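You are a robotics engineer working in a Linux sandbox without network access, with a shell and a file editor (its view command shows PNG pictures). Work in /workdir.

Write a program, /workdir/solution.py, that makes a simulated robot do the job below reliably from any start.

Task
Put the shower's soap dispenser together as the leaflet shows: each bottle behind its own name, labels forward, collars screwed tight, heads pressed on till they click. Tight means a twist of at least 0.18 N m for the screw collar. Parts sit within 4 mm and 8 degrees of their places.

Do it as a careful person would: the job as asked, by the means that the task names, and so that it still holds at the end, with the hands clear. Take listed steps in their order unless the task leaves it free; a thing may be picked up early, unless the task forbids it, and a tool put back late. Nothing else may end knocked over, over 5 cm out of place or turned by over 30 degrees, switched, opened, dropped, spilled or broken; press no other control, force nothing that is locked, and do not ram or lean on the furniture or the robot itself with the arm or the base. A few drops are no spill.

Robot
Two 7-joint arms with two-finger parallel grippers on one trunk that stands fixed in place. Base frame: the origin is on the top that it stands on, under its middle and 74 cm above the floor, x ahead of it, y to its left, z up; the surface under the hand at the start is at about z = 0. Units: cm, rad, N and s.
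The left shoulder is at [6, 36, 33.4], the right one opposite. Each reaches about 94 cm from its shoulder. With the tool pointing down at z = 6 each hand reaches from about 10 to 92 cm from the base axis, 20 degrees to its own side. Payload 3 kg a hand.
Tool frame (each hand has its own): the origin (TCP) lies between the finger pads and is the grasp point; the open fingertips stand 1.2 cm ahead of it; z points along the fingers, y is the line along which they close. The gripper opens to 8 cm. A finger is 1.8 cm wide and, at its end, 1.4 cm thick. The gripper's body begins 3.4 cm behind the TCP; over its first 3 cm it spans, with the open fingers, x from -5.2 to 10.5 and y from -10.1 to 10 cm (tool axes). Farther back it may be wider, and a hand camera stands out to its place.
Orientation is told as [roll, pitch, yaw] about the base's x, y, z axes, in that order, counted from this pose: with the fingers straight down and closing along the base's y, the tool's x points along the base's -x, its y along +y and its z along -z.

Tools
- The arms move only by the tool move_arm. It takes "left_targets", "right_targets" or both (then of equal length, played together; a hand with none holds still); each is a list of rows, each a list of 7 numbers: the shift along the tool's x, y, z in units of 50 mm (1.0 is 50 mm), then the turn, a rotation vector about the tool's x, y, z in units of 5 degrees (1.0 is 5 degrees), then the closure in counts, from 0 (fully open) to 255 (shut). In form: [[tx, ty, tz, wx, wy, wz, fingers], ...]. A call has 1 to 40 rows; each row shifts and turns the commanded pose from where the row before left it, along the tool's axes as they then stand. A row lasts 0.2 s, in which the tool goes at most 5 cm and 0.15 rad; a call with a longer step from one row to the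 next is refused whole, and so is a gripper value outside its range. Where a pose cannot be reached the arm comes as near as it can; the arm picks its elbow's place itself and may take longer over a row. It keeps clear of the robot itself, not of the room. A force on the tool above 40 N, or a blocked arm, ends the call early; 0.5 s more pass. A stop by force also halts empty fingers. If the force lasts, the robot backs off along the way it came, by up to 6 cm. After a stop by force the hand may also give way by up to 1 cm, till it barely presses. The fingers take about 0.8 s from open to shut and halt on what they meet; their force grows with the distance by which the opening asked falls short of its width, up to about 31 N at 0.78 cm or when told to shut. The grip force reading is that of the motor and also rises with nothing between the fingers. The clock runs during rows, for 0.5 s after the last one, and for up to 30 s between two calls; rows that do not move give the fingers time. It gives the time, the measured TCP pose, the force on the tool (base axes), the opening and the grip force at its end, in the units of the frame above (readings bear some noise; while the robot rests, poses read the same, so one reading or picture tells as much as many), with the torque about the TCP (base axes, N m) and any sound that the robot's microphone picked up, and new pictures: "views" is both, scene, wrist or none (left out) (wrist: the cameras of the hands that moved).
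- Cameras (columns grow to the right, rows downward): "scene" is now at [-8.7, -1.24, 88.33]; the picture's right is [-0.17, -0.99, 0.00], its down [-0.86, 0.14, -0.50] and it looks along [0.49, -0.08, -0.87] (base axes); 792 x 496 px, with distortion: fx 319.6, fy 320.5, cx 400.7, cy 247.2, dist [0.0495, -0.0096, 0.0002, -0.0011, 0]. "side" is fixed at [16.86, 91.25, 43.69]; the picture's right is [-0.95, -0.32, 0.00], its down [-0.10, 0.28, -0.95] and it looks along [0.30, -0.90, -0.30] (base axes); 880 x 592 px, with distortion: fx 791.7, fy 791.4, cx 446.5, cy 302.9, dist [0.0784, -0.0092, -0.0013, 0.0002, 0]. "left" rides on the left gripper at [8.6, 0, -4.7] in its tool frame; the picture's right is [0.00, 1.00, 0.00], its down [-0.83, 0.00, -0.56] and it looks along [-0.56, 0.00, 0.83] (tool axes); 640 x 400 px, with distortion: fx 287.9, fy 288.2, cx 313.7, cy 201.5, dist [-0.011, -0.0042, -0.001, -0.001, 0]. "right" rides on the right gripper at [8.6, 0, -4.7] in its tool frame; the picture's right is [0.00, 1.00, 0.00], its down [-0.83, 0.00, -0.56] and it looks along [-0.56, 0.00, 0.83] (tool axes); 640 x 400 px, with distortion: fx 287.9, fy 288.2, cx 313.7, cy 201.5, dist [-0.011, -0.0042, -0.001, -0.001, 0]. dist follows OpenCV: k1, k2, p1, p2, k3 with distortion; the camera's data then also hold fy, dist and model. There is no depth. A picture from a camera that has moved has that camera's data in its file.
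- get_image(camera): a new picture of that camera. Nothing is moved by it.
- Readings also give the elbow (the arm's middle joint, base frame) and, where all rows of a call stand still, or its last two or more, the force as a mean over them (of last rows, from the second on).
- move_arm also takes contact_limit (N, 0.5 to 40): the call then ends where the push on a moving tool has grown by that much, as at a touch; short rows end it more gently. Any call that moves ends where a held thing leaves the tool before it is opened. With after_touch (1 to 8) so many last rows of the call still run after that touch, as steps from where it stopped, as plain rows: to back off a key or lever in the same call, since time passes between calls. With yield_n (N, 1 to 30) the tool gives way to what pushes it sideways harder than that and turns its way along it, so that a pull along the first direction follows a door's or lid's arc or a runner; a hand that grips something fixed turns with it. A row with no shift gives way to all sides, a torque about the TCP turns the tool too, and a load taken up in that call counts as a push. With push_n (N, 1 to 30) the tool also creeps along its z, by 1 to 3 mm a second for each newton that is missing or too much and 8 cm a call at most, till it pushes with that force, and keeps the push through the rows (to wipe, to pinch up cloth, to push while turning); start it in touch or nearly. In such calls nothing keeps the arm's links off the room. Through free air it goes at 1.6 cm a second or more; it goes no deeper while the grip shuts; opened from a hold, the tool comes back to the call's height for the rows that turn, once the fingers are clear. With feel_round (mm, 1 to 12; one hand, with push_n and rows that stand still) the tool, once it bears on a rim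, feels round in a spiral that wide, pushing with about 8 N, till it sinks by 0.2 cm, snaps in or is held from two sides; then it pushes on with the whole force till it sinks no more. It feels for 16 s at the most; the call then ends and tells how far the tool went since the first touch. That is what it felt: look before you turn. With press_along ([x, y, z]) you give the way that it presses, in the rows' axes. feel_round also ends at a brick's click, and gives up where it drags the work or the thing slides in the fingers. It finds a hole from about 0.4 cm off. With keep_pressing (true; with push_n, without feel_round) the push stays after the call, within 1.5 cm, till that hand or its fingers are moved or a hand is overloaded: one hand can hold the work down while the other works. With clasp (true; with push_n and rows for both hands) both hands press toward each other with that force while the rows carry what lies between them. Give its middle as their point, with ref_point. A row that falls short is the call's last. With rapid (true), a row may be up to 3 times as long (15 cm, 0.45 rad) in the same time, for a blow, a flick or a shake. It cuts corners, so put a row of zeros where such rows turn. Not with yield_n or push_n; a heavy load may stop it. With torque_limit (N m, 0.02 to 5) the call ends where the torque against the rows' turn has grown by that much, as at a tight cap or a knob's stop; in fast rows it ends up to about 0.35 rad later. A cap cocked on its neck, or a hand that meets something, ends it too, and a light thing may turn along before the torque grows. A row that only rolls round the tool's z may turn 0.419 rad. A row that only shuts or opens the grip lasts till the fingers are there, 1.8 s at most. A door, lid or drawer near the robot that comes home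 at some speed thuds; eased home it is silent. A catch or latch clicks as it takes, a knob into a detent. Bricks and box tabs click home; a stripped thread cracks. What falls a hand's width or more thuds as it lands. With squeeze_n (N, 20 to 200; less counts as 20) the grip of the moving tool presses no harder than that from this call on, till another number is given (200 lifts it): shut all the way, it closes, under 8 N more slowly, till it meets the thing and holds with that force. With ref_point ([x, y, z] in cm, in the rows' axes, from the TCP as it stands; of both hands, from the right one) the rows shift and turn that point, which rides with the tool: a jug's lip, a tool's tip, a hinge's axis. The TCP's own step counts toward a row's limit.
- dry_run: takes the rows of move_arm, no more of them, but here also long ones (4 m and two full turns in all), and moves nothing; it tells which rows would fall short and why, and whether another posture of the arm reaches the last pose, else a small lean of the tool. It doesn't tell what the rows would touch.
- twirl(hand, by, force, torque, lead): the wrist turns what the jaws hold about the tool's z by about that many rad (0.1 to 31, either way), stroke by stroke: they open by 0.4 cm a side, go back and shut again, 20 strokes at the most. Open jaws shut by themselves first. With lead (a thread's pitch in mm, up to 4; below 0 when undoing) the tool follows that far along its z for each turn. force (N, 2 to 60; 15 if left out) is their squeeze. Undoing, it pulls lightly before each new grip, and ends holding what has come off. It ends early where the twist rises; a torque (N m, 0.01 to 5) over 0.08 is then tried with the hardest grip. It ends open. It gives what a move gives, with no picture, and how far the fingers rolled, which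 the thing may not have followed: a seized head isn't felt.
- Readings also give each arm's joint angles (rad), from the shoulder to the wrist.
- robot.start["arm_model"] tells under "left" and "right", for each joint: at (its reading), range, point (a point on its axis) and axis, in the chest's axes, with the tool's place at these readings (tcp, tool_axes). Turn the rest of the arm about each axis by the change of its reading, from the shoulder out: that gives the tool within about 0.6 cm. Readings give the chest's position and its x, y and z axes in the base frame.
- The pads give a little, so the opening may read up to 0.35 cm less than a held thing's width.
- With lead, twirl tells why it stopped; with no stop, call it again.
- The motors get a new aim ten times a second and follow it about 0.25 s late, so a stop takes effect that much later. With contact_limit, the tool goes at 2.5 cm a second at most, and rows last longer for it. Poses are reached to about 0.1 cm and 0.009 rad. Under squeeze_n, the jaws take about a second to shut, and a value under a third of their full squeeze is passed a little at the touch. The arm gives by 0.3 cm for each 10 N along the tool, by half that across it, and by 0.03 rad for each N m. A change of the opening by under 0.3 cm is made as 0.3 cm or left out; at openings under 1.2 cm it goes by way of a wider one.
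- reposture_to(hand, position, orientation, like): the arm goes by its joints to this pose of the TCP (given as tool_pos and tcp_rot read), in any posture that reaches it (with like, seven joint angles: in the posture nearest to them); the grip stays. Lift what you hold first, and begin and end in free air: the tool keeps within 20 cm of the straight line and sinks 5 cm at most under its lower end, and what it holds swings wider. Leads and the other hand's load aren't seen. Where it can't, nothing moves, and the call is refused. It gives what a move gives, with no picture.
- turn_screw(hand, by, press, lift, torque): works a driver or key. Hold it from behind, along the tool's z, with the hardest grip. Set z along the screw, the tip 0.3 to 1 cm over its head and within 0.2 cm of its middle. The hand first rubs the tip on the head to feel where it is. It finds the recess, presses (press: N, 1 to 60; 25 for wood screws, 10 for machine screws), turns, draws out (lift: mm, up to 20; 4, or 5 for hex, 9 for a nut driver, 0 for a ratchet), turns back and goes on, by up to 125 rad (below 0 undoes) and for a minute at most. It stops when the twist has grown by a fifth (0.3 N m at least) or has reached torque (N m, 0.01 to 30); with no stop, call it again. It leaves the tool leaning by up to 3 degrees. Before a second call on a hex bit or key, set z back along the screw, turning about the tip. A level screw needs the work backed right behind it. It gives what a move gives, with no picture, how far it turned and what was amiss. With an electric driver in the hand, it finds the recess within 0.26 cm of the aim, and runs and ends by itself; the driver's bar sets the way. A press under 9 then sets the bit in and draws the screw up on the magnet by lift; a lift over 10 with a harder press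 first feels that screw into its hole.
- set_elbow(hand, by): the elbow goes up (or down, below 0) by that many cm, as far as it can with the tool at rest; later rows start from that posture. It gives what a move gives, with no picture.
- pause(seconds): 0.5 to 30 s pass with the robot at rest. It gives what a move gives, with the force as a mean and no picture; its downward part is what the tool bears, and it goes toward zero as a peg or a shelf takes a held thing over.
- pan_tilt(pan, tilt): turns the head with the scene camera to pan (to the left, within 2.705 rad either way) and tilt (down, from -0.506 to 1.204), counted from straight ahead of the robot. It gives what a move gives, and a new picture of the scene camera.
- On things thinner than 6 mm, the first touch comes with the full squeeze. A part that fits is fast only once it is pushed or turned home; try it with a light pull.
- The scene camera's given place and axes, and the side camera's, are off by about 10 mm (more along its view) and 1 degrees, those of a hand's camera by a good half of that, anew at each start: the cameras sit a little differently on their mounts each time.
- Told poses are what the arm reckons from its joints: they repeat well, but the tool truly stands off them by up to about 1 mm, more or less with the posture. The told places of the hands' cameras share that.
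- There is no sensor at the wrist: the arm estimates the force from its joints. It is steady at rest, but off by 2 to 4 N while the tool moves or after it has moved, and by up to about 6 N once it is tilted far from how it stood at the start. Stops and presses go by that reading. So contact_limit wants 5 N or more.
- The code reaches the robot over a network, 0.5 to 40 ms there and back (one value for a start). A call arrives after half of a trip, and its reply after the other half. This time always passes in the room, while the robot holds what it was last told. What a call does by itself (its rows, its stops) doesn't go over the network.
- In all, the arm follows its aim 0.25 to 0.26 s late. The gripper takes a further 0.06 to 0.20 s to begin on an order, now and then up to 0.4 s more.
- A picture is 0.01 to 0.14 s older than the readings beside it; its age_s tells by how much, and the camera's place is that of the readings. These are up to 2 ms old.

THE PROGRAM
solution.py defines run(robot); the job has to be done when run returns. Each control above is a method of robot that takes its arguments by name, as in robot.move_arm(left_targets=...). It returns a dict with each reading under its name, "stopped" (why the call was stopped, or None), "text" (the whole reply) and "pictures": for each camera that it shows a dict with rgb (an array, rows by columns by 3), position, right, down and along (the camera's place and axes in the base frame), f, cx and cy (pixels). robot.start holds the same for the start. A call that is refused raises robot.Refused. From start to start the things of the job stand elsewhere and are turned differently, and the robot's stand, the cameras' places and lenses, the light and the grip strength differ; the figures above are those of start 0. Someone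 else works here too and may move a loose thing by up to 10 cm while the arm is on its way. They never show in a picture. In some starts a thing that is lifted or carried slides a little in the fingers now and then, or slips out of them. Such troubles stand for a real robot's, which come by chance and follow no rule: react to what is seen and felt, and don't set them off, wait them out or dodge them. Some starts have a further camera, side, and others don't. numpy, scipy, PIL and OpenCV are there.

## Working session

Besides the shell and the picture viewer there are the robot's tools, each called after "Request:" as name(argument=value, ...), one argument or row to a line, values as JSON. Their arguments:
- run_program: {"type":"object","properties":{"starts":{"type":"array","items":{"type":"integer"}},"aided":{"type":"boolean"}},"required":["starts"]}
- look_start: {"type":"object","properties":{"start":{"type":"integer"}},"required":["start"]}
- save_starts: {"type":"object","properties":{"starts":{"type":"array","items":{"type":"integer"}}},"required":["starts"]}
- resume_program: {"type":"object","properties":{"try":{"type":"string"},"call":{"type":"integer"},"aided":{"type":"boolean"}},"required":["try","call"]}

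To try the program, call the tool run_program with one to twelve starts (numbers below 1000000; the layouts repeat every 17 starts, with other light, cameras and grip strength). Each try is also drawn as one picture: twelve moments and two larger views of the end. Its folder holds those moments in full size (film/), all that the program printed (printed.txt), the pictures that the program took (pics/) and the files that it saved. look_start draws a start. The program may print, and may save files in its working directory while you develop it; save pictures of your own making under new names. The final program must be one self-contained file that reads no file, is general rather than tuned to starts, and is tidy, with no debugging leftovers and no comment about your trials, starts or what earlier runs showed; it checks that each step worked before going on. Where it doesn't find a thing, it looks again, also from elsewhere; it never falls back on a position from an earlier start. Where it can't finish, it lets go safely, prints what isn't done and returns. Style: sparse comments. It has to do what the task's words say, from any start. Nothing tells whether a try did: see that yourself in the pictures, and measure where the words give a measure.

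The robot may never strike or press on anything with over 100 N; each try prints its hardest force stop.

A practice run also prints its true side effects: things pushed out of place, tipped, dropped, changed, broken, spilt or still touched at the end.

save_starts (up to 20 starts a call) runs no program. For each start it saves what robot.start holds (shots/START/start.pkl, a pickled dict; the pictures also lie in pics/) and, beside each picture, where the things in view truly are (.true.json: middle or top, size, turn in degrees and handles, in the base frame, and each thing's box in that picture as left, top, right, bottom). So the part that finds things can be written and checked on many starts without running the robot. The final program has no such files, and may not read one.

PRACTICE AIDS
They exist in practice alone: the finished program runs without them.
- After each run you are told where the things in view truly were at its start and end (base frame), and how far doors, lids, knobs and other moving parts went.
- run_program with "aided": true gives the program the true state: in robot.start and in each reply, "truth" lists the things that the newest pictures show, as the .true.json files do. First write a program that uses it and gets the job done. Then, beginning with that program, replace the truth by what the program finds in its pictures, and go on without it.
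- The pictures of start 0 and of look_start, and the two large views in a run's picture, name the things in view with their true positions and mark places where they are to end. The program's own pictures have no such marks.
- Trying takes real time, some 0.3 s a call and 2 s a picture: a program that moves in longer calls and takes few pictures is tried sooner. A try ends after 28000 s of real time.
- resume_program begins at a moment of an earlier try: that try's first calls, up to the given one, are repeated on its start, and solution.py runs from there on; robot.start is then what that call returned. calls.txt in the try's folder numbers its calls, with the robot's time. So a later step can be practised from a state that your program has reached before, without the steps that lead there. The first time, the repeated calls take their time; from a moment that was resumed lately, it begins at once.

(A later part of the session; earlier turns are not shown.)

```bash
cd /workdir && cat dev/a_model.py
```

```text
"""Puts the shower's soap dispenser together: tray, bottles, dip pumps, collars, heads."""
from collections import namedtuple
from functools import cache
from itertools import permutations, product

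import cv2
import numpy as np
from scipy.ndimage import maximum_filter
from scipy.spatial.transform import Rotation

# ---------------------------------------------------------------- poses (cm, degrees)

DOWN = np.diag([-1.0, 1.0, -1.0, 1.0])
UP = np.array([0.0, 0.0, 1.0])


def frame(x=0.0, y=0.0, z=0.0, yaw=0.0, pitch=0.0, roll=0.0):
    T = np.eye(4)
    T[:3, :3] = Rotation.from_euler("xyz", [roll, pitch, yaw], degrees=True).as_matrix()
    T[:3, 3] = x, y, z
    return T


def pointing(x, y, z, yaw=0.0, lean=0.0):
    """Tool pose with the fingers down, leaning about their closing line away from the camera."""
    return frame(x, y, z, yaw) @ DOWN @ frame(pitch=lean)


def twist(v):
    T = np.eye(4)
    T[:3, :3] = Rotation.from_rotvec(v[3:]).as_matrix()
    T[:3, 3] = v[:3]
    return T


def shifted(T, by):
    T = np.array(T)
    T[..., :3, 3] += by
    return T


def raised(T, dz):
    return shifted(T, dz * UP)


def carry(T, points):
    return points @ T[:3, :3].T + T[:3, 3]


def carry_all(poses, points):
    return np.asarray(points) @ poses[:, :3, :3].transpose(0, 2, 1) + poses[:, None, :3, 3]


def inv(T):
    return np.linalg.inv(T)


def yaw_of(T):
    return np.degrees(np.arctan2(T[1, 0], T[0, 0]))


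def tilt_of(T):
    return np.degrees(np.arccos(np.clip(T[2, 2], -1, 1)))


def on_side(T):
    return abs(T[2, 2]) < 0.45


def apart(A, B):
    """Distance and angle between two poses."""
    turn = Rotation.from_matrix(A[:3, :3].T @ B[:3, :3]).magnitude()
    return np.linalg.norm(A[:3, 3] - B[:3, 3]), np.degrees(turn)


def between(A, B, step):
    distance, angle = apart(A, B)
    parts = np.linspace(0, 1, max(int(np.ceil(max(distance / step, angle / 7.0))), 1) + 1)
    turn = Rotation.from_matrix(A[:3, :3].T @ B[:3, :3]).as_rotvec()
    return np.array([shifted(A @ twist(np.r_[0, 0, 0, f * turn]), f * (B - A)[:3, 3]) for f in parts])


def unit(v):
    return v / np.maximum(np.linalg.norm(v, axis=-1, keepdims=True), 1e-9)


# ---------------------------------------------------------------- shapes

# A tint weighs the logs of red, green, blue, the least and the most of them, so that a shape stands out.
PALE, DULL, BLACK = (0, 0, 0, 1.0, -0.6), (0, 0, 0, -1.0, 0.6), (0, 0, 0, 0.45, -1.0)
DARK, WOOD = (-0.33, -0.34, -0.33, 0, 0), (0, 2.3, -1.8, 0, 0)
COLOURS = {"green": (-0.7, 1.0, -0.3, 0, 0), "orange": (0.7, 0, -0.7, 0, 0), "blue": (-0.8, 0, 0.8, 0, 0)}


class Block:
    """A box with rounded upright edges and bevelled faces, or with no height a mark on a face.

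    It shows only within that range, and if lying is given, only when the thing does or does not lie on its side."""

    def __init__(self, sx, sy, z0, z1, tint=None, x=0.0, y=0.0, radius=0.0, bevel=0.0, base=None, within=99.0, lying=None):
        self.half = np.array([sx, sy, z1 - z0]) / 2
        self.pose = (np.eye(4) if base is None else base) @ frame(x, y, (z0 + z1) / 2)
        self.radius, self.tint, self.solid, self.within, self.lying = radius, tint, z1 > z0, within, lying
        angles = np.radians(np.arange(5.625, 360, 11.25))
        rim = np.c_[np.cos(angles), np.sin(angles)]
        rings = []
        for inset, z in ((bevel, self.half[2]), (0.0, self.half[2] - bevel)):
            r = max(radius - inset, 0.0)
            ring = np.sign(rim) * (self.half[:2] - inset - r) + r * rim
            rings += [np.c_[ring, np.full(len(ring), side * z)] for side in (1, -1)]
        self.corners = carry(self.pose, np.unique(np.vstack(rings).round(4), axis=0))
        self.tips = carry(self.pose, self.half * (UP[None] if radius > 0.5 else list(product((1, -1), (1, -1), [1]))))

    def distance(self, T, points):
        d = np.abs(carry(inv(T @ self.pose), points)) - self.half
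        x, y = d[..., 0] + self.radius, d[..., 1] + self.radius
        flat = np.hypot(np.maximum(x, 0), np.maximum(y, 0)) + np.minimum(np.maximum(x, y), 0) - self.radius
        z = d[..., 2]
        return np.hypot(np.maximum(flat, 0), np.maximum(z, 0)) + np.minimum(np.maximum(flat, z), 0)

    def hides(self, T, points, eye, margin):
        back, rays = inv(T @ self.pose), unit(eye - points)
        start, way = carry(back, points), rays @ back[:3, :3].T + 1e-9
        a, b = (-self.half - margin - start) / way, (self.half + margin - start) / way
        enter, leave = np.maximum(np.minimum(a, b).max(1), 0.45 + margin), np.maximum(a, b).min(1)
        hit = (enter < leave) & (enter < np.linalg.norm(eye - points, axis=1))
        if self.radius > 0.4 and hit.any():
            along = np.linspace(enter[hit], leave[hit], 7)[..., None]
            hit[hit] = self.distance(T, points[hit] + along * rays[hit]).min(0) < margin
        return hit

    def skin(self, step=1.5):
        axes = [np.linspace(-h, h, int(np.ceil(2 * h / step)) + 1) for h in self.half]
        grid = np.stack(np.meshgrid(*axes), -1).reshape(-1, 3)
        return carry(self.pose, grid[(np.abs(grid) > self.half - 1e-6).any(1)])


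def disc(diameter, z0, z1, tint=None, **more):
    return Block(diameter, diameter, z0, z1, tint, radius=diameter / 2, **more)


def bottle_shape(tint):
    return [Block(5.0, 5.0, 0.0, 10.4, tint, radius=0.35, bevel=0.25), disc(2.36, 10.4, 12.2, tint),
            disc(1.7, 12.2, 12.2, DARK)]


def label_shape(tint):
    return [Block(3.92, 5.16, 0.0, 0.0, (*np.negative(tint[:3]), 0.3, 0), base=frame(y=-2.5, z=6.38, roll=90))]


# Each thing's front is its -y side.
WELLS = [(-7.8, 2.81), (0.0, 2.81), (7.8, 2.81)]
SLOT_Y = -3.42
BOARD, UNDERSIDE, SPOUT = frame(y=-9.2, z=0.1, roll=60), frame(roll=180), frame(z=1.68, roll=90)
SHAPES = {
    "caddy": [Block(24.0, 13.0, 0.0, 3.6, PALE, radius=0.33, bevel=0.12), Block(20.2, 4.03, 3.55, 3.55, DARK, y=SLOT_Y)]
    + [Block(5.15, 5.15, 3.5, 3.5, DARK, x, y) for x, y in WELLS],
    "tray": [Block(20.0, 3.8, 0.0, 2.1, BLACK, radius=0.4, bevel=0.13), Block(19.5, 3.3, 2.05, 2.05, DARK, within=17.0)],
    "pump": [disc(0.55, -10.8, -3.0, PALE), disc(1.4, -2.6, 0.0, PALE), disc(2.3, 0.0, 0.2, PALE),
             disc(1.28, 0.2, 1.3, PALE), disc(1.12, 1.3, 3.25, PALE), disc(0.62, 3.25, 4.0, PALE)],
    "collar": [disc(3.35, 0.0, 1.9, PALE, lying=True), disc(3.32, 1.9, 1.9, PALE, lying=False),
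               disc(1.4, 1.9, 1.9, DULL, lying=False), disc(3.32, 0.0, 0.0, PALE, base=UNDERSIDE, lying=False),
               disc(2.65, 0.0, 0.0, DULL, base=UNDERSIDE, lying=False)],
    "head": [disc(2.16, 0.0, 2.11, BLACK, bevel=0.08), disc(0.6, 0.9, 3.45, BLACK, base=SPOUT),
             disc(0.6, -0.1, 0.69, BLACK, base=SPOUT @ frame(z=3.45, roll=55))],
    "stand": [Block(20.0, 4.4, 11.4, 12.2, WOOD), Block(20.0, 8.0, 0.0, 1.0, WOOD),
              Block(1.0, 4.4, 1.0, 11.4, x=-9.5), Block(1.0, 4.4, 1.0, 11.4, x=9.5)],
    "leaflet": [Block(42.0, 30.2, -0.3, 0.3, PALE, y=15.1, base=BOARD), Block(42.0, 19.3, 0.0, 0.4),
                Block(34.0, 9.0, 0.0, 16.0, y=4.8)],
}
TILTS = {"bottle": (0, 25, 45, 68, 90, 110), "pump": (40, 65, 85, 105), "tray": (0, 90, 180),
         "collar": (0, 45, 90, 110, 180, 225), "head": (0, 180)}
CADDY_TOP, HOLES = 3.6, [frame(x, 0.0, 12.2) for x in (-6.0, 0.0, 6.0)]
TRAY_Z, BOTTLE_Z, PUMP_Z = 2.8, 1.0, 13.2
COLLAR_START, COLLAR_END, THREAD_LEAD = 12.7, 11.75, 0.3
HEAD_START, HEAD_END = 17.0, 16.45

TABLE = (-4.0, 77.0, -62.0, 58.0)
FIXTURES = [disc(9.6, 0, 8), Block(22, 6, 7, 11, x=-3.5), Block(14, 6, 11, 95, x=-5)]
WALL = Block(20, 400, 0, 200, x=10)
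for side in (36, -36):
    FIXTURES += [disc(14, 0, 12, x=6, y=side), disc(12.6, 12, 39, x=6, y=side), Block(20, 19.5, 0, 2.5, x=-2, y=side),
                 Block(16, 16, 0, 12, x=-2, y=side)]

PALM = [Block(5.6, 20.2, -10.5, -3.5), Block(2.6, 4.4, -9.0, -3.9, x=-3.9), Block(3.8, 3.6, -7.6, -3.4, x=8.7),
        Block(5.0, 2.0, -10.5, -6.0, x=5.0), Block(2.0, 7.0, -13.5, -10.5, y=7.0), Block(2.0, 7.0, -13.5, -10.5, y=-7.0)]
PALM_SKIN = np.vstack([block.skin(1.4) for block in PALM])


def fingers(width):
    return [Block(sx, sy, z0, z1, y=side * (width / 2 + gap + sy / 2)) for side in (1, -1)
            for sx, sy, gap, z0, z1 in ((1.8, 1.45, 0.0, -0.9, 1.2), (2.1, 2.0, 0.5, -3.5, -0.9))]


class Thing:
    """A thing rides with its base (the caddy, the stand or an arm), if it has one. With no pose, it is lost."""

    def __init__(self, kind, colour=None):
        self.kind, self.colour, self.base, self.place, self.haunts = kind, colour, None, None, []
        self.shape = {"bottle": bottle_shape, "label": label_shape}[kind](COLOURS[colour]) if colour else SHAPES[kind]
        self.name = f"{colour} {kind}" if colour else kind
        self.corners = np.vstack([block.corners for block in self.shape])
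        self.skin = np.vstack([block.skin() for block in self.shape if block.solid] or [self.corners])

    @property
    def pose(self):
        if self.base is None or self.place is None:
            return self.place
        return None if self.base.pose is None else self.base.pose @ self.place

    @property
    def fallen(self):
        return bool(tilt_of(self.pose) > 12)

    def set(self, pose, base=None):
        self.base, self.place = base, pose if base is None else inv(base.pose) @ pose

    def pivot(self, pose):
        """A level frame to turn the thing about."""
        return frame(*(carry(pose, self.shape[0].pose[:3, 3]) if tilt_of(pose) > 1 else pose[:3, 3]))

    def floor(self, pose):
        return carry(pose, self.corners)[:, 2].min()

    def resting(self, turn):
        """Its pose when it touches the table at the origin, turned so."""
        middle = (self.corners.min(0) + self.corners.max(0)) / 2
        return shifted(turn, -carry(turn, middle) * [1, 1, 0] - self.floor(turn) * UP)

    def lies(self):
        """The ways in which it may come to rest on the table, or lean on something."""
        turns = [frame(roll=tilt) for tilt in TILTS.get(self.kind, [0])]
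        turns += [frame(pitch=side * 90) @ frame(yaw=side * 11) for side in (1, -1) if self.kind == "head"]
        return [self.resting(turn) for turn in turns]

    def solids(self):
        pose = self.pose
        return [] if pose is None else [(block, pose) for block in self.shape if block.solid]


def clearance(points, radii, solids):
    """The least gap between each set of balls (sets, balls, 3) and the solids."""
    least = np.full(len(points), 99.0)
    low, high = points.min(1) - 12, points.max(1) + 12
    for block, T in solids:
        corners = carry(T, block.corners)
        near = ((low < corners.max(0)) & (high > corners.min(0))).all(1)
        if near.any():
            least[near] = np.minimum(least[near], (block.distance(T, points[near]) - radii).min(1))
    return least


def hidden(points, eye, solids, margin=0.1):
    out = np.zeros(len(points), bool)
    for block, T in solids:
        out |= block.hides(T, points, eye, margin)
    return out


# ---------------------------------------------------------------- kinematics

class Chain:
    """An arm's joints, from the robot's own arm model."""

    def __init__(self, start, name):
        model = start["arm_model"][name]
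        chest = np.eye(4)
        chest[:3, :3], chest[:3, 3] = np.array(start["chest axes"]).T, start["chest position"]
        self.at = np.array(model["at"])
        self.low, self.high = np.array(model["range"]).T
        self.points = carry(chest, np.array(model["point"]))
        self.axes = unit(np.array(model["axis"]) @ chest[:3, :3].T)
        self.tool = np.eye(4)
        self.tool[:3, :3] = Rotation.from_matrix(np.array(model["tool_axes"]).T).as_matrix()
        self.tool[:3, 3] = model["tcp"]
        self.tool = chest @ self.tool
        self.cross = np.cross(self.axes[:, None], np.eye(3)).transpose(0, 2, 1)

    def forward(self, q):
        turn = (q - self.at)[..., None, None]
        spins = np.eye(3) + np.sin(turn) * self.cross + (1 - np.cos(turn)) * (self.cross @ self.cross)
        R, t = np.broadcast_to(np.eye(3), (len(q), 3, 3)), np.zeros((len(q), 3))
        points, axes = [], []
        for j in range(7):
            points.append(R @ self.points[j] + t)
            axes.append(R @ self.axes[j])
            R = R @ spins[:, j]
            t = points[-1] - R @ self.points[j]
        tool = np.tile(np.eye(4), (len(q), 1, 1))
        tool[:, :3, :3], tool[:, :3, 3] = R @ self.tool[:3, :3], R @ self.tool[:3, 3] + t
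        return np.stack(points, 1), np.stack(axes, 1), tool

    def guess(self, goals, swivel=0.0, wrist=0.0):
        way = goals[:, :3, 3] - 12 * goals[:, :3, 2] - self.points[0]
        q = np.tile([0.0, 0.2, swivel, 2.7 if wrist else 2.2, wrist, 0.3 if wrist else 0.85, 0.0], (len(goals), 1))
        q[:, 0] = np.arctan2(way[:, 1], way[:, 0]) * np.sign(self.axes[0, 2]) - swivel
        _, axes, tool = self.forward(q)
        have, want = tool[:, :3, 1], goals[:, :3, 1]
        roll = np.arctan2((np.cross(have, want) * axes[:, 6]).sum(1), (have * want).sum(1))
        middle = (self.low[6] + self.high[6]) / 2
        q[:, 6] = middle + (roll - middle + np.pi) % (2 * np.pi) - np.pi
        return q

    def solve(self, goals, seed, rounds=24):
        """Postures near the seed that reach the goals, and their strain (infinite if out of reach)."""
        q = np.array(np.broadcast_to(seed, (len(goals), 7)))
        ease = np.array([0.0, 0.0, 0.4, 0.0, 0.3, 0.0, 0.0])
        for _ in range(rounds):
            points, axes, tool = self.forward(q)
            turn = Rotation.from_matrix(goals[:, :3, :3] @ tool[:, :3, :3].transpose(0, 2, 1)).as_rotvec()
            error = np.c_[goals[:, :3, 3] - tool[:, :3, 3], 30 * turn]
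            J = np.concatenate([np.cross(axes, tool[:, None, :3, 3] - points), 30 * axes], 2)
            over = q - np.clip(q, self.low + 0.22, self.high - 0.22)
            stiff = 12.0 * (over != 0)
            H = J @ J.transpose(0, 2, 1) + (ease + stiff + 1.5)[..., None] * np.eye(7)
            step = np.linalg.solve(H, J @ error[..., None] - (ease * q + stiff * over)[..., None])[..., 0]
            q = q + step / np.maximum(1, np.abs(step).max(1, keepdims=True) / 0.35)
        spare = np.minimum(q - self.low, self.high - q).min(1)
        strain = 0.5 * (q[:, 2] ** 2 + q[:, 4] ** 2) + 40 * np.maximum(0.3 - spare, 0) ** 2
        strain += 6 * np.maximum(0.95 - q[:, 3], 0) + 25 * np.clip(0.4 - q[:, 5], 0, 0.6) ** 2
        good = (np.linalg.norm(error, axis=1) < 0.25) & (spare > 0.05) & (q[:, 3] > 0.62)
        return q, np.where(good, strain, np.inf)

    def balls(self, q, whole=False):
        """Balls that cover the arm from the elbow to the hand's flange, or else the whole of it."""
        p, a, tool = self.forward(q)
        tcp, along = tool[:, :3, 3], tool[:, :3, 2]
        shoulder, elbow, wrist = p[:, 1], p[:, 3], p[:, 5]
        fore = a[:, 4] * np.sign(((wrist - elbow) * a[:, 4]).sum(1, keepdims=True))
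        balls = [(tcp - d * along, r) for d, r in ((14.0, 5.0), (18.0, 5.0), (22.0, 5.0), (25.5, 4.8))]
        balls += [(carry_all(tool, [[x, y, -13.5]])[:, 0], 3.0) for x, y in ((-4.4, 4.4), (-4.4, -4.4))]
        balls += [(wrist - d * fore + s * a[:, 5], 5.2) for d, s in ((0, 0), (0, 6.5), (0, -6.5), (8, 4), (8, -4))]
        balls += [(wrist - d * fore, 6.5) for d in (15, 22, 29)] + [(elbow + s * a[:, 3], 6.2) for s in (5, -5)]
        if whole:
            balls += [(shoulder + s * a[:, 1] - d * UP, 6.0) for s, d in ((7, 0), (-7, 0), (4, 8), (-4, 8))]
            balls += [(shoulder + f * (elbow - shoulder), 7.5) for f in (0.25, 0.5, 0.75)]
            balls += [(carry_all(tool, [spot])[:, 0], 4.5) for spot in ((0, 7.3, -7), (0, -7.3, -7), (7.3, 0, -6), (0, 0, -3))]
        return np.stack([b[0] for b in balls], 1), np.array([b[1] for b in balls])
```

```bash
cd /workdir && cat dev/c_vision.py
```

```text
# ---------------------------------------------------------------- seeing

Edges = namedtuple("Edges", "points normals tints")
Found = namedtuple("Found", "pose score seen")
TURNS = {"tray": 180, "stand": 180, "bottle": 90, "collar": 1, "pump": 1}


def sample(image, pixels):
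    flat = pixels.reshape(-1, pixels.shape[-2], 2).astype(np.float32)
    values = cv2.remap(image, flat[..., 0], flat[..., 1], cv2.INTER_LINEAR, borderMode=cv2.BORDER_REPLICATE)
    return values.reshape(pixels.shape[:-1] + image.shape[2:])


def slopes(image, blur):
    """The gradient, levelled off so that a clear edge has a length of nearly one."""
    smooth = cv2.GaussianBlur(image, (0, 0), blur)
    slope = np.dstack([cv2.Sobel(smooth, cv2.CV_32F, 1, 0), cv2.Sobel(smooth, cv2.CV_32F, 0, 1)]) * (0.3 * blur + 0.15)
    return slope / np.sqrt(slope[..., :1] ** 2 + slope[..., 1:] ** 2 + np.float32(0.03))


class View:
    def __init__(self, picture, arm=None):
        self.arm, self.lens, self.tinted = arm, picture, {}
        self.told = shifted(np.eye(4), picture["position"])
        self.told[:3, :3] = Rotation.from_matrix(np.array([picture[k] for k in ("right", "down", "along")]).T).as_matrix()
        self.rgb = cv2.GaussianBlur(picture["rgb"].astype(np.float32), (0, 0), 0.6)
        self.tool = self.told @ inv(MOUNT)
        self.fingers = [(block, self.tool) for block in fingers(arm.width)] if arm else []
        self.free = np.ones(self.rgb.shape[:2], np.float32)
        for block, T in self.fingers:
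            cv2.fillConvexPoly(self.free, cv2.convexHull(self.project(carry(T, block.corners)).astype(np.int32)), 0.0)

    @property
    def camera(self):
        return self.told @ self.arm.fix if self.arm else self.told

    def image(self, tint):
        if tint not in self.tinted:
            logs = np.log(self.rgb + 20)
            self.tinted[tint] = np.dstack([logs, logs.min(2), logs.max(2)]) @ np.float32(tint)
        return self.tinted[tint]

    def project(self, points, camera=None):
        seen = carry(inv(self.camera if camera is None else camera), points)
        x, y = np.moveaxis(np.clip(seen[..., :2] / np.maximum(seen[..., 2:], 0.05), -2, 2), -1, 0)
        k1, k2, p1, p2, k3 = self.lens.get("dist", np.zeros(5))
        r = np.minimum(x * x + y * y, 2.5)
        gain = 1 + r * (k1 + r * (k2 + r * k3))
        u = self.lens["f"] * (x * gain + 2 * p1 * x * y + p2 * (r + 2 * x * x)) + self.lens["cx"]
        v = self.lens.get("fy", self.lens["f"]) * (y * gain + 2 * p2 * x * y + p1 * (r + 2 * y * y)) + self.lens["cy"]
        return np.stack([u, v], -1)

    def inside(self, pixels):
        return ((pixels > 4) & (pixels < np.array(self.rgb.shape[1::-1]) - 5)).all(-1)

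    def shows(self, points, solids):
        shown = self.inside(self.project(points))
        if shown.any():
            outside = clearance(points[shown, None], 0.0, solids) > -0.15
            shown[shown] = outside & ~hidden(points[shown], self.camera[:3, 3], solids + self.fingers)
        return shown

    def patch(self, face, xs, zs, solids):
        """The logs of red, green and blue on a face that looks along its -y, if the view shows it."""
        points = carry(face, np.array([(x, 0.0, z) for x in xs for z in zs]))
        shown = self.shows(points, solids)
        if shown.mean() > 0.4 and unit(self.camera[:3, 3] - points.mean(0)) @ -face[:3, 1] > 0.14:
            return np.log(sample(self.rgb, self.project(points[shown])) + 20).mean(0)


def outline(thing, pose, camera, spacing):
    """Points along the thing's edges, in its own frame, and the way out of it in the picture."""
    eye, parts = carry(inv(pose), camera[:3, 3]), [(np.zeros((0, 3)), np.zeros((0, 2)), np.zeros((0, 5)))]
    for block in thing.shape:
        corners = block.corners
        if block.lying:  # all but a band of it mirrors the table
            corners = corners[unit(corners[:, :2]) @ unit(unit(eye[:2]) + unit(pose[2, :2]) + 1e-6) > 0.7]
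        seen = carry(inv(camera) @ pose, corners)
        way = eye - block.pose[:3, 3]
        facing = block.solid or (unit(way) @ block.pose[:3, 2] > 0.15 and np.linalg.norm(way) < block.within)
        if block.tint is None or seen[:, 2].min() < 1 or not facing or block.lying == (not on_side(pose)):
            continue
        flat = seen[:, :2] / seen[:, 2:]
        ring = cv2.convexHull(flat.astype(np.float32), returnPoints=False)[:, 0]
        sides = flat[np.roll(ring, -1)] - flat[ring]
        marks = np.r_[0, np.linalg.norm(sides, axis=1).cumsum()]
        place = np.interp(np.arange(0, 0.999 * marks[-1], max(spacing, marks[-1] / 1500)), marks, np.arange(len(marks)))
        side, part = place.astype(int), place[:, None] % 1
        a, b = ring[side], np.roll(ring, -1)[side]
        near, far = (1 - part) / seen[a, 2:], part / seen[b, 2:]
        points = (near * corners[a] + far * corners[b]) / (near + far)
        normals = unit(sides[side, ::-1] * [1, -1])
        if block.lying:
            points[:, :2] = block.radius * unit(points[:, :2])
        others = [(other, np.eye(4)) for other in thing.shape if other.solid and other is not block]
        keep = ~hidden(points, eye, others, 0.03)
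        if block.solid:
            alike = [solid for solid in others if solid[0].tint == block.tint]
            keep &= ~hidden(points, 2 * points - eye, alike, -0.05)
            for other, T in alike:
                keep &= other.distance(T, points) > 0.02
        parts.append((points[keep], normals[keep], np.tile(block.tint, (keep.sum(), 1))))
    return Edges(*map(np.vstack, zip(*parts)))


def edges_in(view, thing, pose, solids):
    edges = outline(thing, pose, view.camera, 0.011)
    shown = view.shows(carry(pose, edges.points), solids)
    return Edges(*(column[shown] for column in edges))


def by_tint(edges):
    return [(tint, (edges.tints == tint).all(1)) for tint in set(map(tuple, edges.tints.tolist()))]


def measure(view, edges, pixels):
    """How far out from each pixel the edge truly lies, and how clear it is."""
    steps = np.arange(-4.5, 4.6, 0.5)
    probes = pixels[:, None] + steps[:, None] * edges.normals[:, None]
    levels = np.zeros(probes.shape[:2])
    for tint, some in by_tint(edges):
        levels[some] = sample(view.image(tint), probes[some])
    colours = sample(view.rgb, probes)
    clear = np.clip((levels[:, :-4] - levels[:, 4:]) / 0.09 - 0.15, 0, 1)
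    steep = np.linalg.norm(colours[:, :-4] - colours[:, 4:], axis=2)
    peaks = (steep[:, 1:-1] >= steep[:, :-2]) & (steep[:, 1:-1] > steep[:, 2:])
    merit = peaks * (clear * np.sqrt(steep) * np.exp(-steps[2:-2] ** 2 / 10))[:, 1:-1]
    each, best = np.arange(len(pixels)), merit.argmax(1) + 1
    before, at, after = (steep[each, best + k] for k in (-1, 0, 1))
    shift = np.clip(0.25 * (after - before) / np.maximum(2 * at - before - after, 1e-6), -0.25, 0.25)
    return steps[best + 2] + shift, clear[each, best] * (merit.max(1) > 0)


class Match:
    """A thing's edges in one view, and how they move with each way in which its pose is free."""

    def __init__(self, view, thing, pose, solids, pivots, freedoms):
        self.view, self.edges = view, edges_in(view, thing, pose, solids)
        points = carry(pose, self.edges.points)
        self.pixels = view.project(points)
        pivots = np.broadcast_to(pivots, (len(freedoms), 4, 4))
        nudged = [view.project(carry(T @ twist(way / 100) @ inv(T), points)) for T, way in zip(pivots, freedoms)]
        self.moves = 100 * (np.stack(nudged, -1) - self.pixels[..., None])
        self.across = np.einsum("nd,ndk->nk", self.edges.normals, self.moves)

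    def scores(self, trials, blur, every):
        total = np.zeros(len(trials))
        for tint, some in by_tint(self.edges):
            some = np.flatnonzero(some)[::every]
            pixels = self.pixels[some] + np.einsum("ndk,tk->tnd", self.moves[some], trials, optimize=True)
            total -= np.einsum("tnd,nd->t", sample(slopes(self.view.image(tint), blur), pixels), self.edges.normals[some])
        return total * every


def fit(thing, views, solids, guess, doubt, pivot=None):
    """The pose near the guess at which the thing's edges meet those in the views.

    doubt tells how far off the guess may be, along (cm) and about (degrees) the pivot's axes."""
    pivot = thing.pivot(guess) if pivot is None else pivot
    freedoms = np.diag(np.r_[doubt[:3], np.radians(doubt[3:])])[np.flatnonzero(doubt)]
    amount, reach, rounds = np.zeros(len(freedoms)), np.inf, 0
    while True:
        pose = pivot @ twist(amount @ freedoms) @ inv(pivot) @ guess
        matches = [Match(view, thing, pose, solids, pivot @ twist(amount @ freedoms), freedoms) for view in views]
        matches = [match for match in matches if len(match.pixels) > 5]
        if not matches:
            return Found(guess, 0.0, 0)
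        across = np.vstack([match.across for match in matches])
        _, spread, axes = np.linalg.svd(across / np.sqrt(len(across)), full_matrices=False)
        spans = np.minimum(1.2 * spread, reach)
        if spans.max() > 1.6:
            step = next(s for s in 1.1 ** np.arange(80) if np.prod(2 * np.round(spans / s) + 1) < 2500)
            grid = [np.arange(-n, n + 1) * step for n in np.round(spans / step)]
            trials = np.array(list(product(*grid))) / np.maximum(spread, 1e-6) @ axes
            every = len(across) // 130 + 1
            scores = sum(match.scores(trials, np.clip(0.55 * step, 0.8, 9), every) for match in matches) / len(across)
            amount = amount + trials[(scores - 0.04 * ((amount + trials) ** 2).sum(1)).argmax()]
            reach = min(1.3 * step, 0.6 * spans.max())
            continue
        offsets, clear = map(np.concatenate, zip(*(measure(m.view, m.edges, m.pixels) for m in matches)))
        if rounds == 4:
            return Found(pose, (clear * np.exp(-(offsets / 1.6) ** 4)).mean(), len(offsets))
        change = np.zeros(len(amount))
        for scale in (1.5, 0.8, 0.6):
            weights = clear / (1 + ((offsets - across @ change) / scale) ** 2) * 2 / max(len(offsets), 15)
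            normal = across.T @ (weights[:, None] * across) + np.eye(len(amount))
            change = np.linalg.solve(normal, across.T @ (weights * offsets) - amount)
        amount, reach, rounds = amount + change, 0.0, rounds + 1


def scan(thing, views, region, lie):
    """Poses on the table, lying so, at which the views show something like the thing's upper edges."""
    radius = np.linalg.norm(carry(lie, thing.skin)[:, :2], axis=1).max()
    cell = float(np.clip(radius / 22, 0.22, 1.0))
    edges = outline(thing, lie, frame(z=70.0, roll=180), max(radius / 400, 0.005))
    points, normals = carry(lie, edges.points), np.c_[edges.normals * [1, -1], np.zeros(len(edges.normals))]
    pad = int(radius / cell) + 3
    xs, ys = (np.arange(low - pad * cell, high + pad * cell, cell) for low, high in (region[:2], region[2:]))
    ground, shape = np.stack(np.meshgrid(xs, ys, 0.0), -1)[:, :, 0], (len(ys) - 2 * pad, len(xs) - 2 * pad)
    keys, layers = [(tuple(tint), round(z / cell) * cell) for tint, z in zip(edges.tints.tolist(), points[:, 2])], {}
    for tint, z in set(keys):
        total, count = 0.0, 0.0
        for view in views:
            pixels, grain = view.project(ground + z * UP), cell * view.lens["f"] / view.camera[2, 3]
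            flat = sample(cv2.GaussianBlur(view.image(tint), (0, 0), 0.4 * grain), pixels)
            shown = view.inside(pixels) * sample(view.free, pixels)
            total, count = total + np.moveaxis(slopes(flat, 1.0), 2, 0) * shown, count + shown
        layers[tint, z] = np.ascontiguousarray(total / np.maximum(count, 1), np.float32)
    turns = TURNS.get(thing.kind, 360) if abs(lie[2, 2]) > 0.999 else 360
    best, best_yaw = np.zeros(shape, np.float32), np.zeros(shape)
    for yaw in np.arange(0, turns, np.degrees(2.2 * cell / radius)):
        total, cells = np.zeros(shape, np.float32), np.round(carry(frame(yaw=yaw), points) / cell).astype(int) + pad
        for key, (i, j, _), (nx, ny, _) in zip(keys, cells, np.float32(carry(frame(yaw=yaw), normals))):
            layer = layers[key][:, j:j + shape[0], i:i + shape[1]]
            total -= nx * layer[0] + ny * layer[1]
        best_yaw[total > best], best = yaw, np.maximum(best, total)
    peaks = np.argwhere((best == maximum_filter(best, int(2.0 / cell) | 1)) & (best > 0.12 * len(keys)))
    return [(best[j, i] / len(keys), frame(xs[i + pad], ys[j + pad], 0.0, best_yaw[j, i]) @ lie) for j, i in peaks]


def find_wall(views):
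    """How far ahead the pale wall stands, at the least: just behind the table's far edge."""
    poses, found = np.array([frame(x, yaw=yaw) for x in np.arange(62, 110, 0.5) for yaw in range(-3, 4)]), []
    for view in views:
        lines = [view.project(carry_all(poses, [(x, y, 0.0) for y in range(-56, 57, 2)])) for x in (-5, -2.5, -0.7, 0.7, 2.5, 5)]
        levels = np.array([sample(view.image(PALE), line) for line in lines])
        steps = np.maximum(levels[3:].min(0) - levels[:3].max(0), 0) * view.inside(lines[3])
        scores = np.tanh(steps / 0.25).mean(1)
        found.append((scores.max(), poses[scores.argmax(), 0, 3]))
    return np.median([x for score, x in found if score > 0.5 * max(found)[0]]) + 1.0


def calibrate(rig, thing, views):
    """Find how each hand's camera truly sits on its mount, from many views of one thing."""
    doubts = np.r_[np.tile(np.repeat([2.0, 0.04], 3), 2), np.tile(np.repeat([0.06, 0.002], 3), len(views)), 2.0, 2.0, 0.05]
    freedoms, solids, parts = np.vstack([-np.eye(6), np.eye(6)[[0, 1, 5]]]), rig.solids(thing), []
    for index, view in enumerate(views):
        found = fit(thing, [view], solids, thing.pose, (2, 2, 0, 0, 0, 4))
        found = fit(thing, [view], solids, found.pose, (0.5, 0.5, 1, 2, 2, 2))
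        if found.score > 0.55 and found.seen > 20:
            match = Match(view, thing, found.pose, solids, 6 * [view.camera] + 3 * [thing.pose], freedoms)
            offsets, clear = measure(view, match.edges, match.pixels)
            misses = match.pixels - view.project(carry(thing.pose, match.edges.points))
            rates, mount, own = np.zeros((len(clear), len(doubts))), 6 * rig.arms.index(view.arm), 12 + 6 * index
            rates[:, np.r_[mount:mount + 6, own:own + 6, -3:0]] = match.across[:, np.r_[:6, :9]]
            parts.append((rates, offsets + (misses * match.edges.normals).sum(1), clear * min(1, 30 / len(clear))))
    if parts:
        (rates, misses, weights), x = map(np.concatenate, zip(*parts)), np.zeros(len(doubts))
        for scale in (30, 3, 1, 0.7, 0.7):
            trust = weights / (1 + ((misses - rates @ x) / scale) ** 2)
            x = np.linalg.solve(rates.T @ (trust[:, None] * rates) + np.diag(doubts ** -2), rates.T @ (trust * misses))
        for arm, change in zip(rig.arms, x[:12].reshape(2, 6)):
            arm.fix = arm.fix @ twist(change)
        thing.set(thing.pose @ twist(x[-3:] @ freedoms[6:]))
```

```bash
cd /workdir && cat dev/d_scene.py
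```

```text
# ---------------------------------------------------------------- keeping track of the things

# The score from which a fit is believed, and how far off a first guess of the turn may be.
SURE = {"caddy": 0.55, "leaflet": 0.5, "stand": 0.5, "tray": 0.55, "bottle": 0.6, "pump": 0.5, "collar": 0.7, "head": 0.62}
SWING = {"caddy": 4, "leaflet": 5, "stand": 5, "tray": 5, "bottle": 12, "pump": 0, "collar": 0, "head": 20}
HUES = np.array([(-0.6, 1.2, -0.6), (0.35, -0.1, -0.25), (-0.6, -0.2, 0.8)])
SPOTS = [(22, 20), (48, 20), (22, -20), (48, -20)]
MORE_SPOTS = [(35, 0), (18, 0), (55, 0), (35, 38), (35, -38), (58, 38), (58, -38), (20, -45), (20, 45)]


def sure(thing, pose):
    return SURE[thing.kind] - 0.1 * (thing.kind == "collar" and on_side(pose))


def merit(found):
    return found.score * found.seen ** 0.15


def around(pose, reach):
    x, y = pose[:2, 3]
    return max(x - reach, TABLE[0]), min(x + reach, TABLE[1]), max(y - reach, TABLE[2]), min(y + reach, TABLE[3])


class Scene:
    def __init__(self, rig):
        self.rig, self.faced, self.decoys, self.doubts = rig, set(), [], []
        self.caddy, self.leaflet, self.stand, self.tray = map(Thing, ("caddy", "leaflet", "stand", "tray"))
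        self.bottles = {colour: Thing("bottle", colour) for colour in COLOURS}
        self.pumps, self.collars, self.heads = ([Thing(kind) for _ in WELLS] for kind in ("pump", "collar", "head"))
        rig.things = [self.caddy, self.leaflet, self.stand, *self.bottles.values(), self.tray,
                      *self.pumps, *self.collars, *self.heads]

    def lost(self):
        return [thing for thing in self.rig.things if thing.place is None]

    def peer(self, poses, arm=None, extra=0.0):
        """A view from one of these poses, by the hand that holds something or else by the one that is out."""
        arms = [arm for arm in self.rig.arms if arm.load] or ([arm] if arm else self.rig.arms)
        for arm in sorted(arms, key=lambda arm: np.linalg.norm(arm.pose[:3, 3] - poses[:, :3, 3].mean(0))):
            if arm.visit(poses, extra):
                if not arm.load and arm.closure:
                    arm.grip(8.0)
                return [arm.look()]
        return []

    def overlook(self, spot, distance=48.0):
        return self.peer(vantages(np.r_[spot, 0.0], distance, ROUND, (34, 20)))

    def front_view(self, face, width, before=()):
        """A view of a face that looks along its -y, from where it shows best but for the views had before."""
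        points, solids = carry(face, np.outer(np.linspace(-0.5, 0.5, 9), (width, 0, 0))), self.rig.solids()
        yaws = yaw_of(face) + 90 + np.arange(-60, 61, 15)
        poses = np.vstack([vantages(face[:3, 3], distance, yaws, (0, 12, 22, -12)) for distance in (30, 38, 46)])
        eyes = (poses @ MOUNT)[:, :3, 3]
        extra = np.linalg.norm(eyes - face[:3, 3], axis=1) ** 2 / (20 * (eyes - face[:3, 3]) @ -face[:3, 1])
        extra += [8 * hidden(points, eye, solids).mean() for eye in eyes]
        for view in before:
            extra += 20 * (np.linalg.norm(eyes - view.camera[:3, 3], axis=1) < 8)
        return self.peer(poses, extra=extra)

    def vacant(self, thing, poses):
        """Which of these poses nothing else takes up. A bottle is unmistakable, and may have pushed small things aside."""
        core = thing.skin + 0.5 * (thing.skin.mean(0) - thing.skin)
        points = carry_all(np.array(poses), np.vstack([core, thing.shape[0].pose[:3, 3]]))
        but = [other for other in self.rig.things if other.base is thing or thing.colour and other.kind in LIFT]
        return clearance(points, 0.0, self.rig.solids(thing, *but)) > -0.2

    def borne(self, thing, pose):
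        """Whether the thing would stay at that pose: flat on the table, or in touch with something."""
        flat = abs(np.sin(np.radians(2 * tilt_of(pose)))) < 0.45 and abs(thing.floor(pose)) < 0.6
        return flat or clearance(carry(pose, thing.skin)[None], 0.0, self.rig.solids(thing))[0] < 0.8

    def right_colour(self, thing, pose, views):
        if not thing.colour:
            return True
        faces = [pose @ frame(z=10.4, roll=-90)] + [pose @ frame(z=1.6, yaw=yaw) @ frame(y=-2.5) for yaw in (0, 90, 180, 270)]
        patches = [view.patch(face, (-1.8, 1.8), (-1.0, 0.0, 1.0), self.rig.solids(thing)) for face in faces for view in views]
        patches = [patch for patch in patches if patch is not None]
        return bool(patches) and list(COLOURS)[(HUES @ np.median(patches, 0)).argmax()] == thing.colour

    def place(self, thing, views, guess, play):
        swing = SWING[thing.kind] or 10 * (tilt_of(guess) > 12)
        return fit(thing, views, self.rig.solids(thing), guess, (play, play, 0, 0, 0, swing * min(play, 1)))

    def candidates(self, thing, views, region, count, fallen=False, grace=0.0):
        """The places in the region that look most like the thing, the best first."""
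        lies = thing.lies() if fallen else [np.eye(4)]
        lies += [raised(lie, CADDY_TOP) for lie in lies if fallen and abs(np.sin(np.radians(2 * tilt_of(lie)))) < 0.2]
        guesses = thing.haunts * fallen
        for lie in lies:
            poses = [pose for _, pose in sorted(scan(thing, views, region, lie), key=lambda peak: -peak[0])[:150]]
            poses = [pose for pose in poses if all(apart(pose, decoy)[0] > 2.5 for decoy in self.decoys)]
            guesses += [pose for pose, free in zip(poses, self.vacant(thing, poses)) if free][:count] if poses else []
        fits = [self.place(thing, views, pose, 3.0 if thing is self.leaflet else 1.0) for pose in guesses]
        for found in sorted(fits, key=merit, reverse=True)[:5 * fallen]:
            free = fit(thing, views, self.rig.solids(thing), found.pose, (0.7, 0.7, 1.5, 12, 12, 8))
            fits.append(free._replace(score=free.score - 0.06))
        fits = [found for found in fits if found.score + grace > sure(thing, found.pose) and found.seen > 15]
        return sorted((found for found in fits if self.borne(thing, found.pose)), key=merit, reverse=True)

    def search(self, views, things, region=TABLE, fallen=False, grace=0.0):
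        """Give a pose to each of these lost things that the views show. What scores within the grace is noted as a doubt."""
        for name in dict.fromkeys(thing.name for thing in things if fallen or thing.kind != "pump"):
            like = [thing for thing in things if thing.name == name]
            for found in self.candidates(like[0], views, region, 3 if fallen else 4 + 2 * len(like), fallen, grace):
                if like and self.vacant(like[0], [found.pose])[0] and self.right_colour(like[0], found.pose, views):
                    self.faced.discard(like[0])
                    if found.score > sure(like[0], found.pose):
                        like.pop(0).set(found.pose)
                    else:
                        self.doubts.append((like[0], found))

    def survey(self):
        rig, views = self.rig, []
        for arm in rig.arms:
            arm.surface()
        for spot in SPOTS:
            views += self.peer(vantages(np.r_[spot, 0.0], 48.0, [0], [34]), rig.arms[spot[1] < 0]) or self.overlook(spot)
        for spot in MORE_SPOTS:
            fits = [found for view in views for found in self.candidates(self.caddy, [view], TABLE, 2) if found.seen > 100]
            if fits:
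                self.caddy.set(max(fits, key=lambda found: found.score * found.seen ** 0.5).pose)
                break
            views += self.overlook(spot)
        else:
            raise Stuck("the caddy is nowhere to be seen")
        calibrate(rig, self.caddy, views)
        self.search(views, [self.leaflet])
        close = self.circle(30.0 if self.leaflet.pose is not None else 40.0, (120, 0, -120), 15, rig.arms[::-1])
        calibrate(rig, self.caddy, views + close)
        self.leaflet.set(None)
        self.search(views, [self.leaflet])
        views += close
        self.search(views, self.lost())
        for pump, hole in zip(self.pumps, HOLES):
            pump.base, pump.place = self.stand, hole
        self.recover(views)
        views += self.circle(15.0, (60, -60), 30, rig.arms)
        calibrate(rig, self.caddy, views)
        self.order = self.read_names(views)
        return views

    def circle(self, distance, sides, step, arms):
        """Views of the caddy from about these sides, by each hand."""
        middle, front, steps = self.caddy.pose[:3, 3] + CADDY_TOP * UP, yaw_of(self.caddy.pose) + 90, np.arange(-3, 4)
        return [view for arm, side in product(arms, sides) for view in
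                self.peer(vantages(middle, distance, front + side + step * steps, (0, 15)), arm, np.repeat(steps ** 2 / 4, 2))]

    def examine(self, thing, pose):
        """Look from several sides at where a thing seems to lie. It is lost unless these views show it."""
        middle, distance, views = thing.pivot(pose), 17 + np.ptp(thing.corners, axis=0).max(), []
        for yaws in np.reshape(ROUND, (3, 4)):
            for farther, leans in ((0, (0, 15, 30)), (9, (0, 15, 30)), (14, (-15, 0, 15, 45, 56))):
                fresh = self.peer(vantages(middle[:3, 3], distance + farther, yaws, leans))
                views += fresh
                if fresh:
                    break
        thing.set(None)
        thing.haunts = thing.haunts[:2] + [pose]
        if views:
            self.search(views, [thing], around(middle, 8), fallen=True, grace=0.12)
            self.review(views[-1], middle[:3, 3], thing)
        if thing.pose is None:
            thing.haunts.pop()
            self.decoys.append(pose)
        elif thing.kind == "collar" and on_side(thing.pose) and thing.pose[:2, 2] @ pose[:2, 2] < 0:
            thing.set(thing.pose @ frame(z=1.9, roll=180))  # on its side it looks alike either way round

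    def recover(self, views=()):
        """Look for what is lost: first where it was last seen, then all over the table."""
        views, last_seen = list(views), self.rig.last_seen
        for thing in self.lost():
            if thing in last_seen and thing.floor(last_seen[thing]) < 2:
                self.examine(thing, last_seen[thing])
        self.decoys = []
        spots = [(last_seen[thing][:2, 3] + aside, 38.0) for thing in self.lost() if thing in last_seen
                 for aside in ((0, 0), (-7, 12), (-7, -12), (12, 0))]
        for spot, distance in spots + [(spot, 42.0) for spot in MORE_SPOTS + SPOTS]:
            if not self.lost():
                break
            fresh = self.overlook(spot, distance) or self.overlook(spot, distance + 12)
            views += fresh
            for some in (fresh, views[-4:]) if fresh else ():
                self.search(some, [thing for thing in self.lost() if thing not in last_seen])
            for thing in [thing for thing in self.lost() if thing in last_seen and fresh]:
                self.search(views[-2:], [thing], around(fresh[0].camera, 36), fallen=True)
                if thing.pose is not None:
                    self.examine(thing, thing.pose)
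        for thing, found in sorted(self.doubts, key=lambda doubt: -merit(doubt[1])):
            if thing.pose is None:
                thing.set(found.pose)
        self.decoys, self.doubts = [], []
        if self.lost() == [self.leaflet]:
            self.rig.things.remove(self.leaflet)
        if self.lost():
            raise Stuck(f"the {self.lost()[0].name} is nowhere to be seen")

    def read_names(self, views):
        """The colours of the caddy's name plates, from its left to its right."""
        front, tried = self.caddy.pose @ frame(y=-6.5, z=1.8), []
        for _ in range(6):
            totals = dict.fromkeys(permutations(range(3)), 0.0)
            for view in views + tried:
                plates = [view.patch(front @ frame(x), np.linspace(-2.8, 2.8, 15), (-0.6, -0.2, 0.2, 0.6), self.rig.solids())
                          for x, _ in WELLS]
                for order in totals if all(plate is not None for plate in plates) else ():
                    totals[order] += sum(HUES[hue] @ plate for hue, plate in zip(order, plates))
            second, best = sorted(totals, key=totals.get)[-2:]
            if totals[best] > totals[second] + 0.1:
                return [list(COLOURS)[hue] for hue in best]
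            tried += self.front_view(front, 21.0, tried)
        raise Stuck("the names on the caddy cannot be read")

    def label_scores(self, bottle, views):
        """For each face, how clearly it bears a label's outline; nan if it is not seen."""
        scores, label, solids = np.full(4, np.nan), Thing("label", bottle.colour), self.rig.solids()
        for side, view in product(range(4), views):
            turned = bottle.pose @ frame(yaw=90 * side)
            if unit(carry(inv(turned @ label.shape[0].pose), view.camera[:3, 3]))[2] > 0.25:
                found = fit(label, [view], solids, turned, (0.15, 0.15, 0, 0, 0, 1.5))
                scores[side] = np.fmax(scores[side], found.score) if found.seen > 13 else scores[side]
        return scores

    def face(self, bottle, views=()):
        """Turn a standing bottle's frame so that its front is the face with the label; False if that is not seen."""
        if bottle in self.faced or bottle.fallen:
            return bottle in self.faced
        scores = self.label_scores(bottle, views)
        for steep, side in product((False, True), (0, 2, 1, 3)):
            if not scores[side] < 0.4 and not (scores > 0.6).any():
                turned = bottle.pose @ frame(yaw=90 * side)
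                yaws = yaw_of(turned) + 90 + np.array([0, 20, -20, 40, -40])
                fresh = (self.overlook(carry(turned, np.array([0, -14.0, 0]))[:2], 36.0) if steep
                         else self.peer(vantages(bottle.pose[:3, 3] + 5 * UP, 28.0, yaws, (0, 12))))
                for view in fresh:
                    self.confirm(bottle, view)
                scores = np.fmax(scores, self.label_scores(bottle, fresh))
        if (scores > 0.6).any() or (scores < 0.4).sum() == 3:
            bottle.set(bottle.pose @ frame(yaw=90 * np.nan_to_num(scores, nan=0.5).argmax()), bottle.base)
            self.faced.add(bottle)
        return bottle in self.faced

    def share_shown(self, thing, view):
        edges = outline(thing, thing.pose, view.camera, 0.02)
        shown = view.shows(carry(thing.pose, edges.points), self.rig.solids(thing))
        return shown.mean() if len(shown) else 0.0

    def follow(self, thing, view):
        """Bring a loose thing's pose up to date. False if it has been moved, or is lost."""
        was, found = thing.pose, self.place(thing, [view], thing.pose, 0.6)
        if found.score < 0.75 and thing.kind != "pump" and not thing.fallen:
            rivals = [rival for rival in self.candidates(thing, [view], around(was, 13), 3)
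                      if rival.score > max(found.score + 0.1, 0.7) and rival.seen > found.seen / 2
                      and self.right_colour(thing, rival.pose, [view])]
            if rivals and np.linalg.norm(rivals[0].pose[:3, 3] - was[:3, 3]) > 0.7:
                self.faced.discard(thing)
                thing.set(rivals[0].pose)
                return False
        if found.score < sure(thing, was) - 0.15:
            self.rig.lose(thing)
            return False
        thing.set(found.pose, thing.base)
        return True

    def confirm(self, thing, view, share=0.25):
        if self.share_shown(thing, view) > share and not self.follow(thing, view):
            raise Slipped(f"the {thing.name} is not where it was")

    def review(self, view, spot, *but):
        """Check the loose things near a spot; True if they all are where they were."""
        near = [thing for thing in self.rig.loose(self.leaflet, *but)
                if np.linalg.norm(carry(thing.pose, thing.skin)[:, :2] - spot[:2], axis=1).min() < 22]
        return all([self.follow(thing, view) for thing in near if self.share_shown(thing, view) > 0.6])
```

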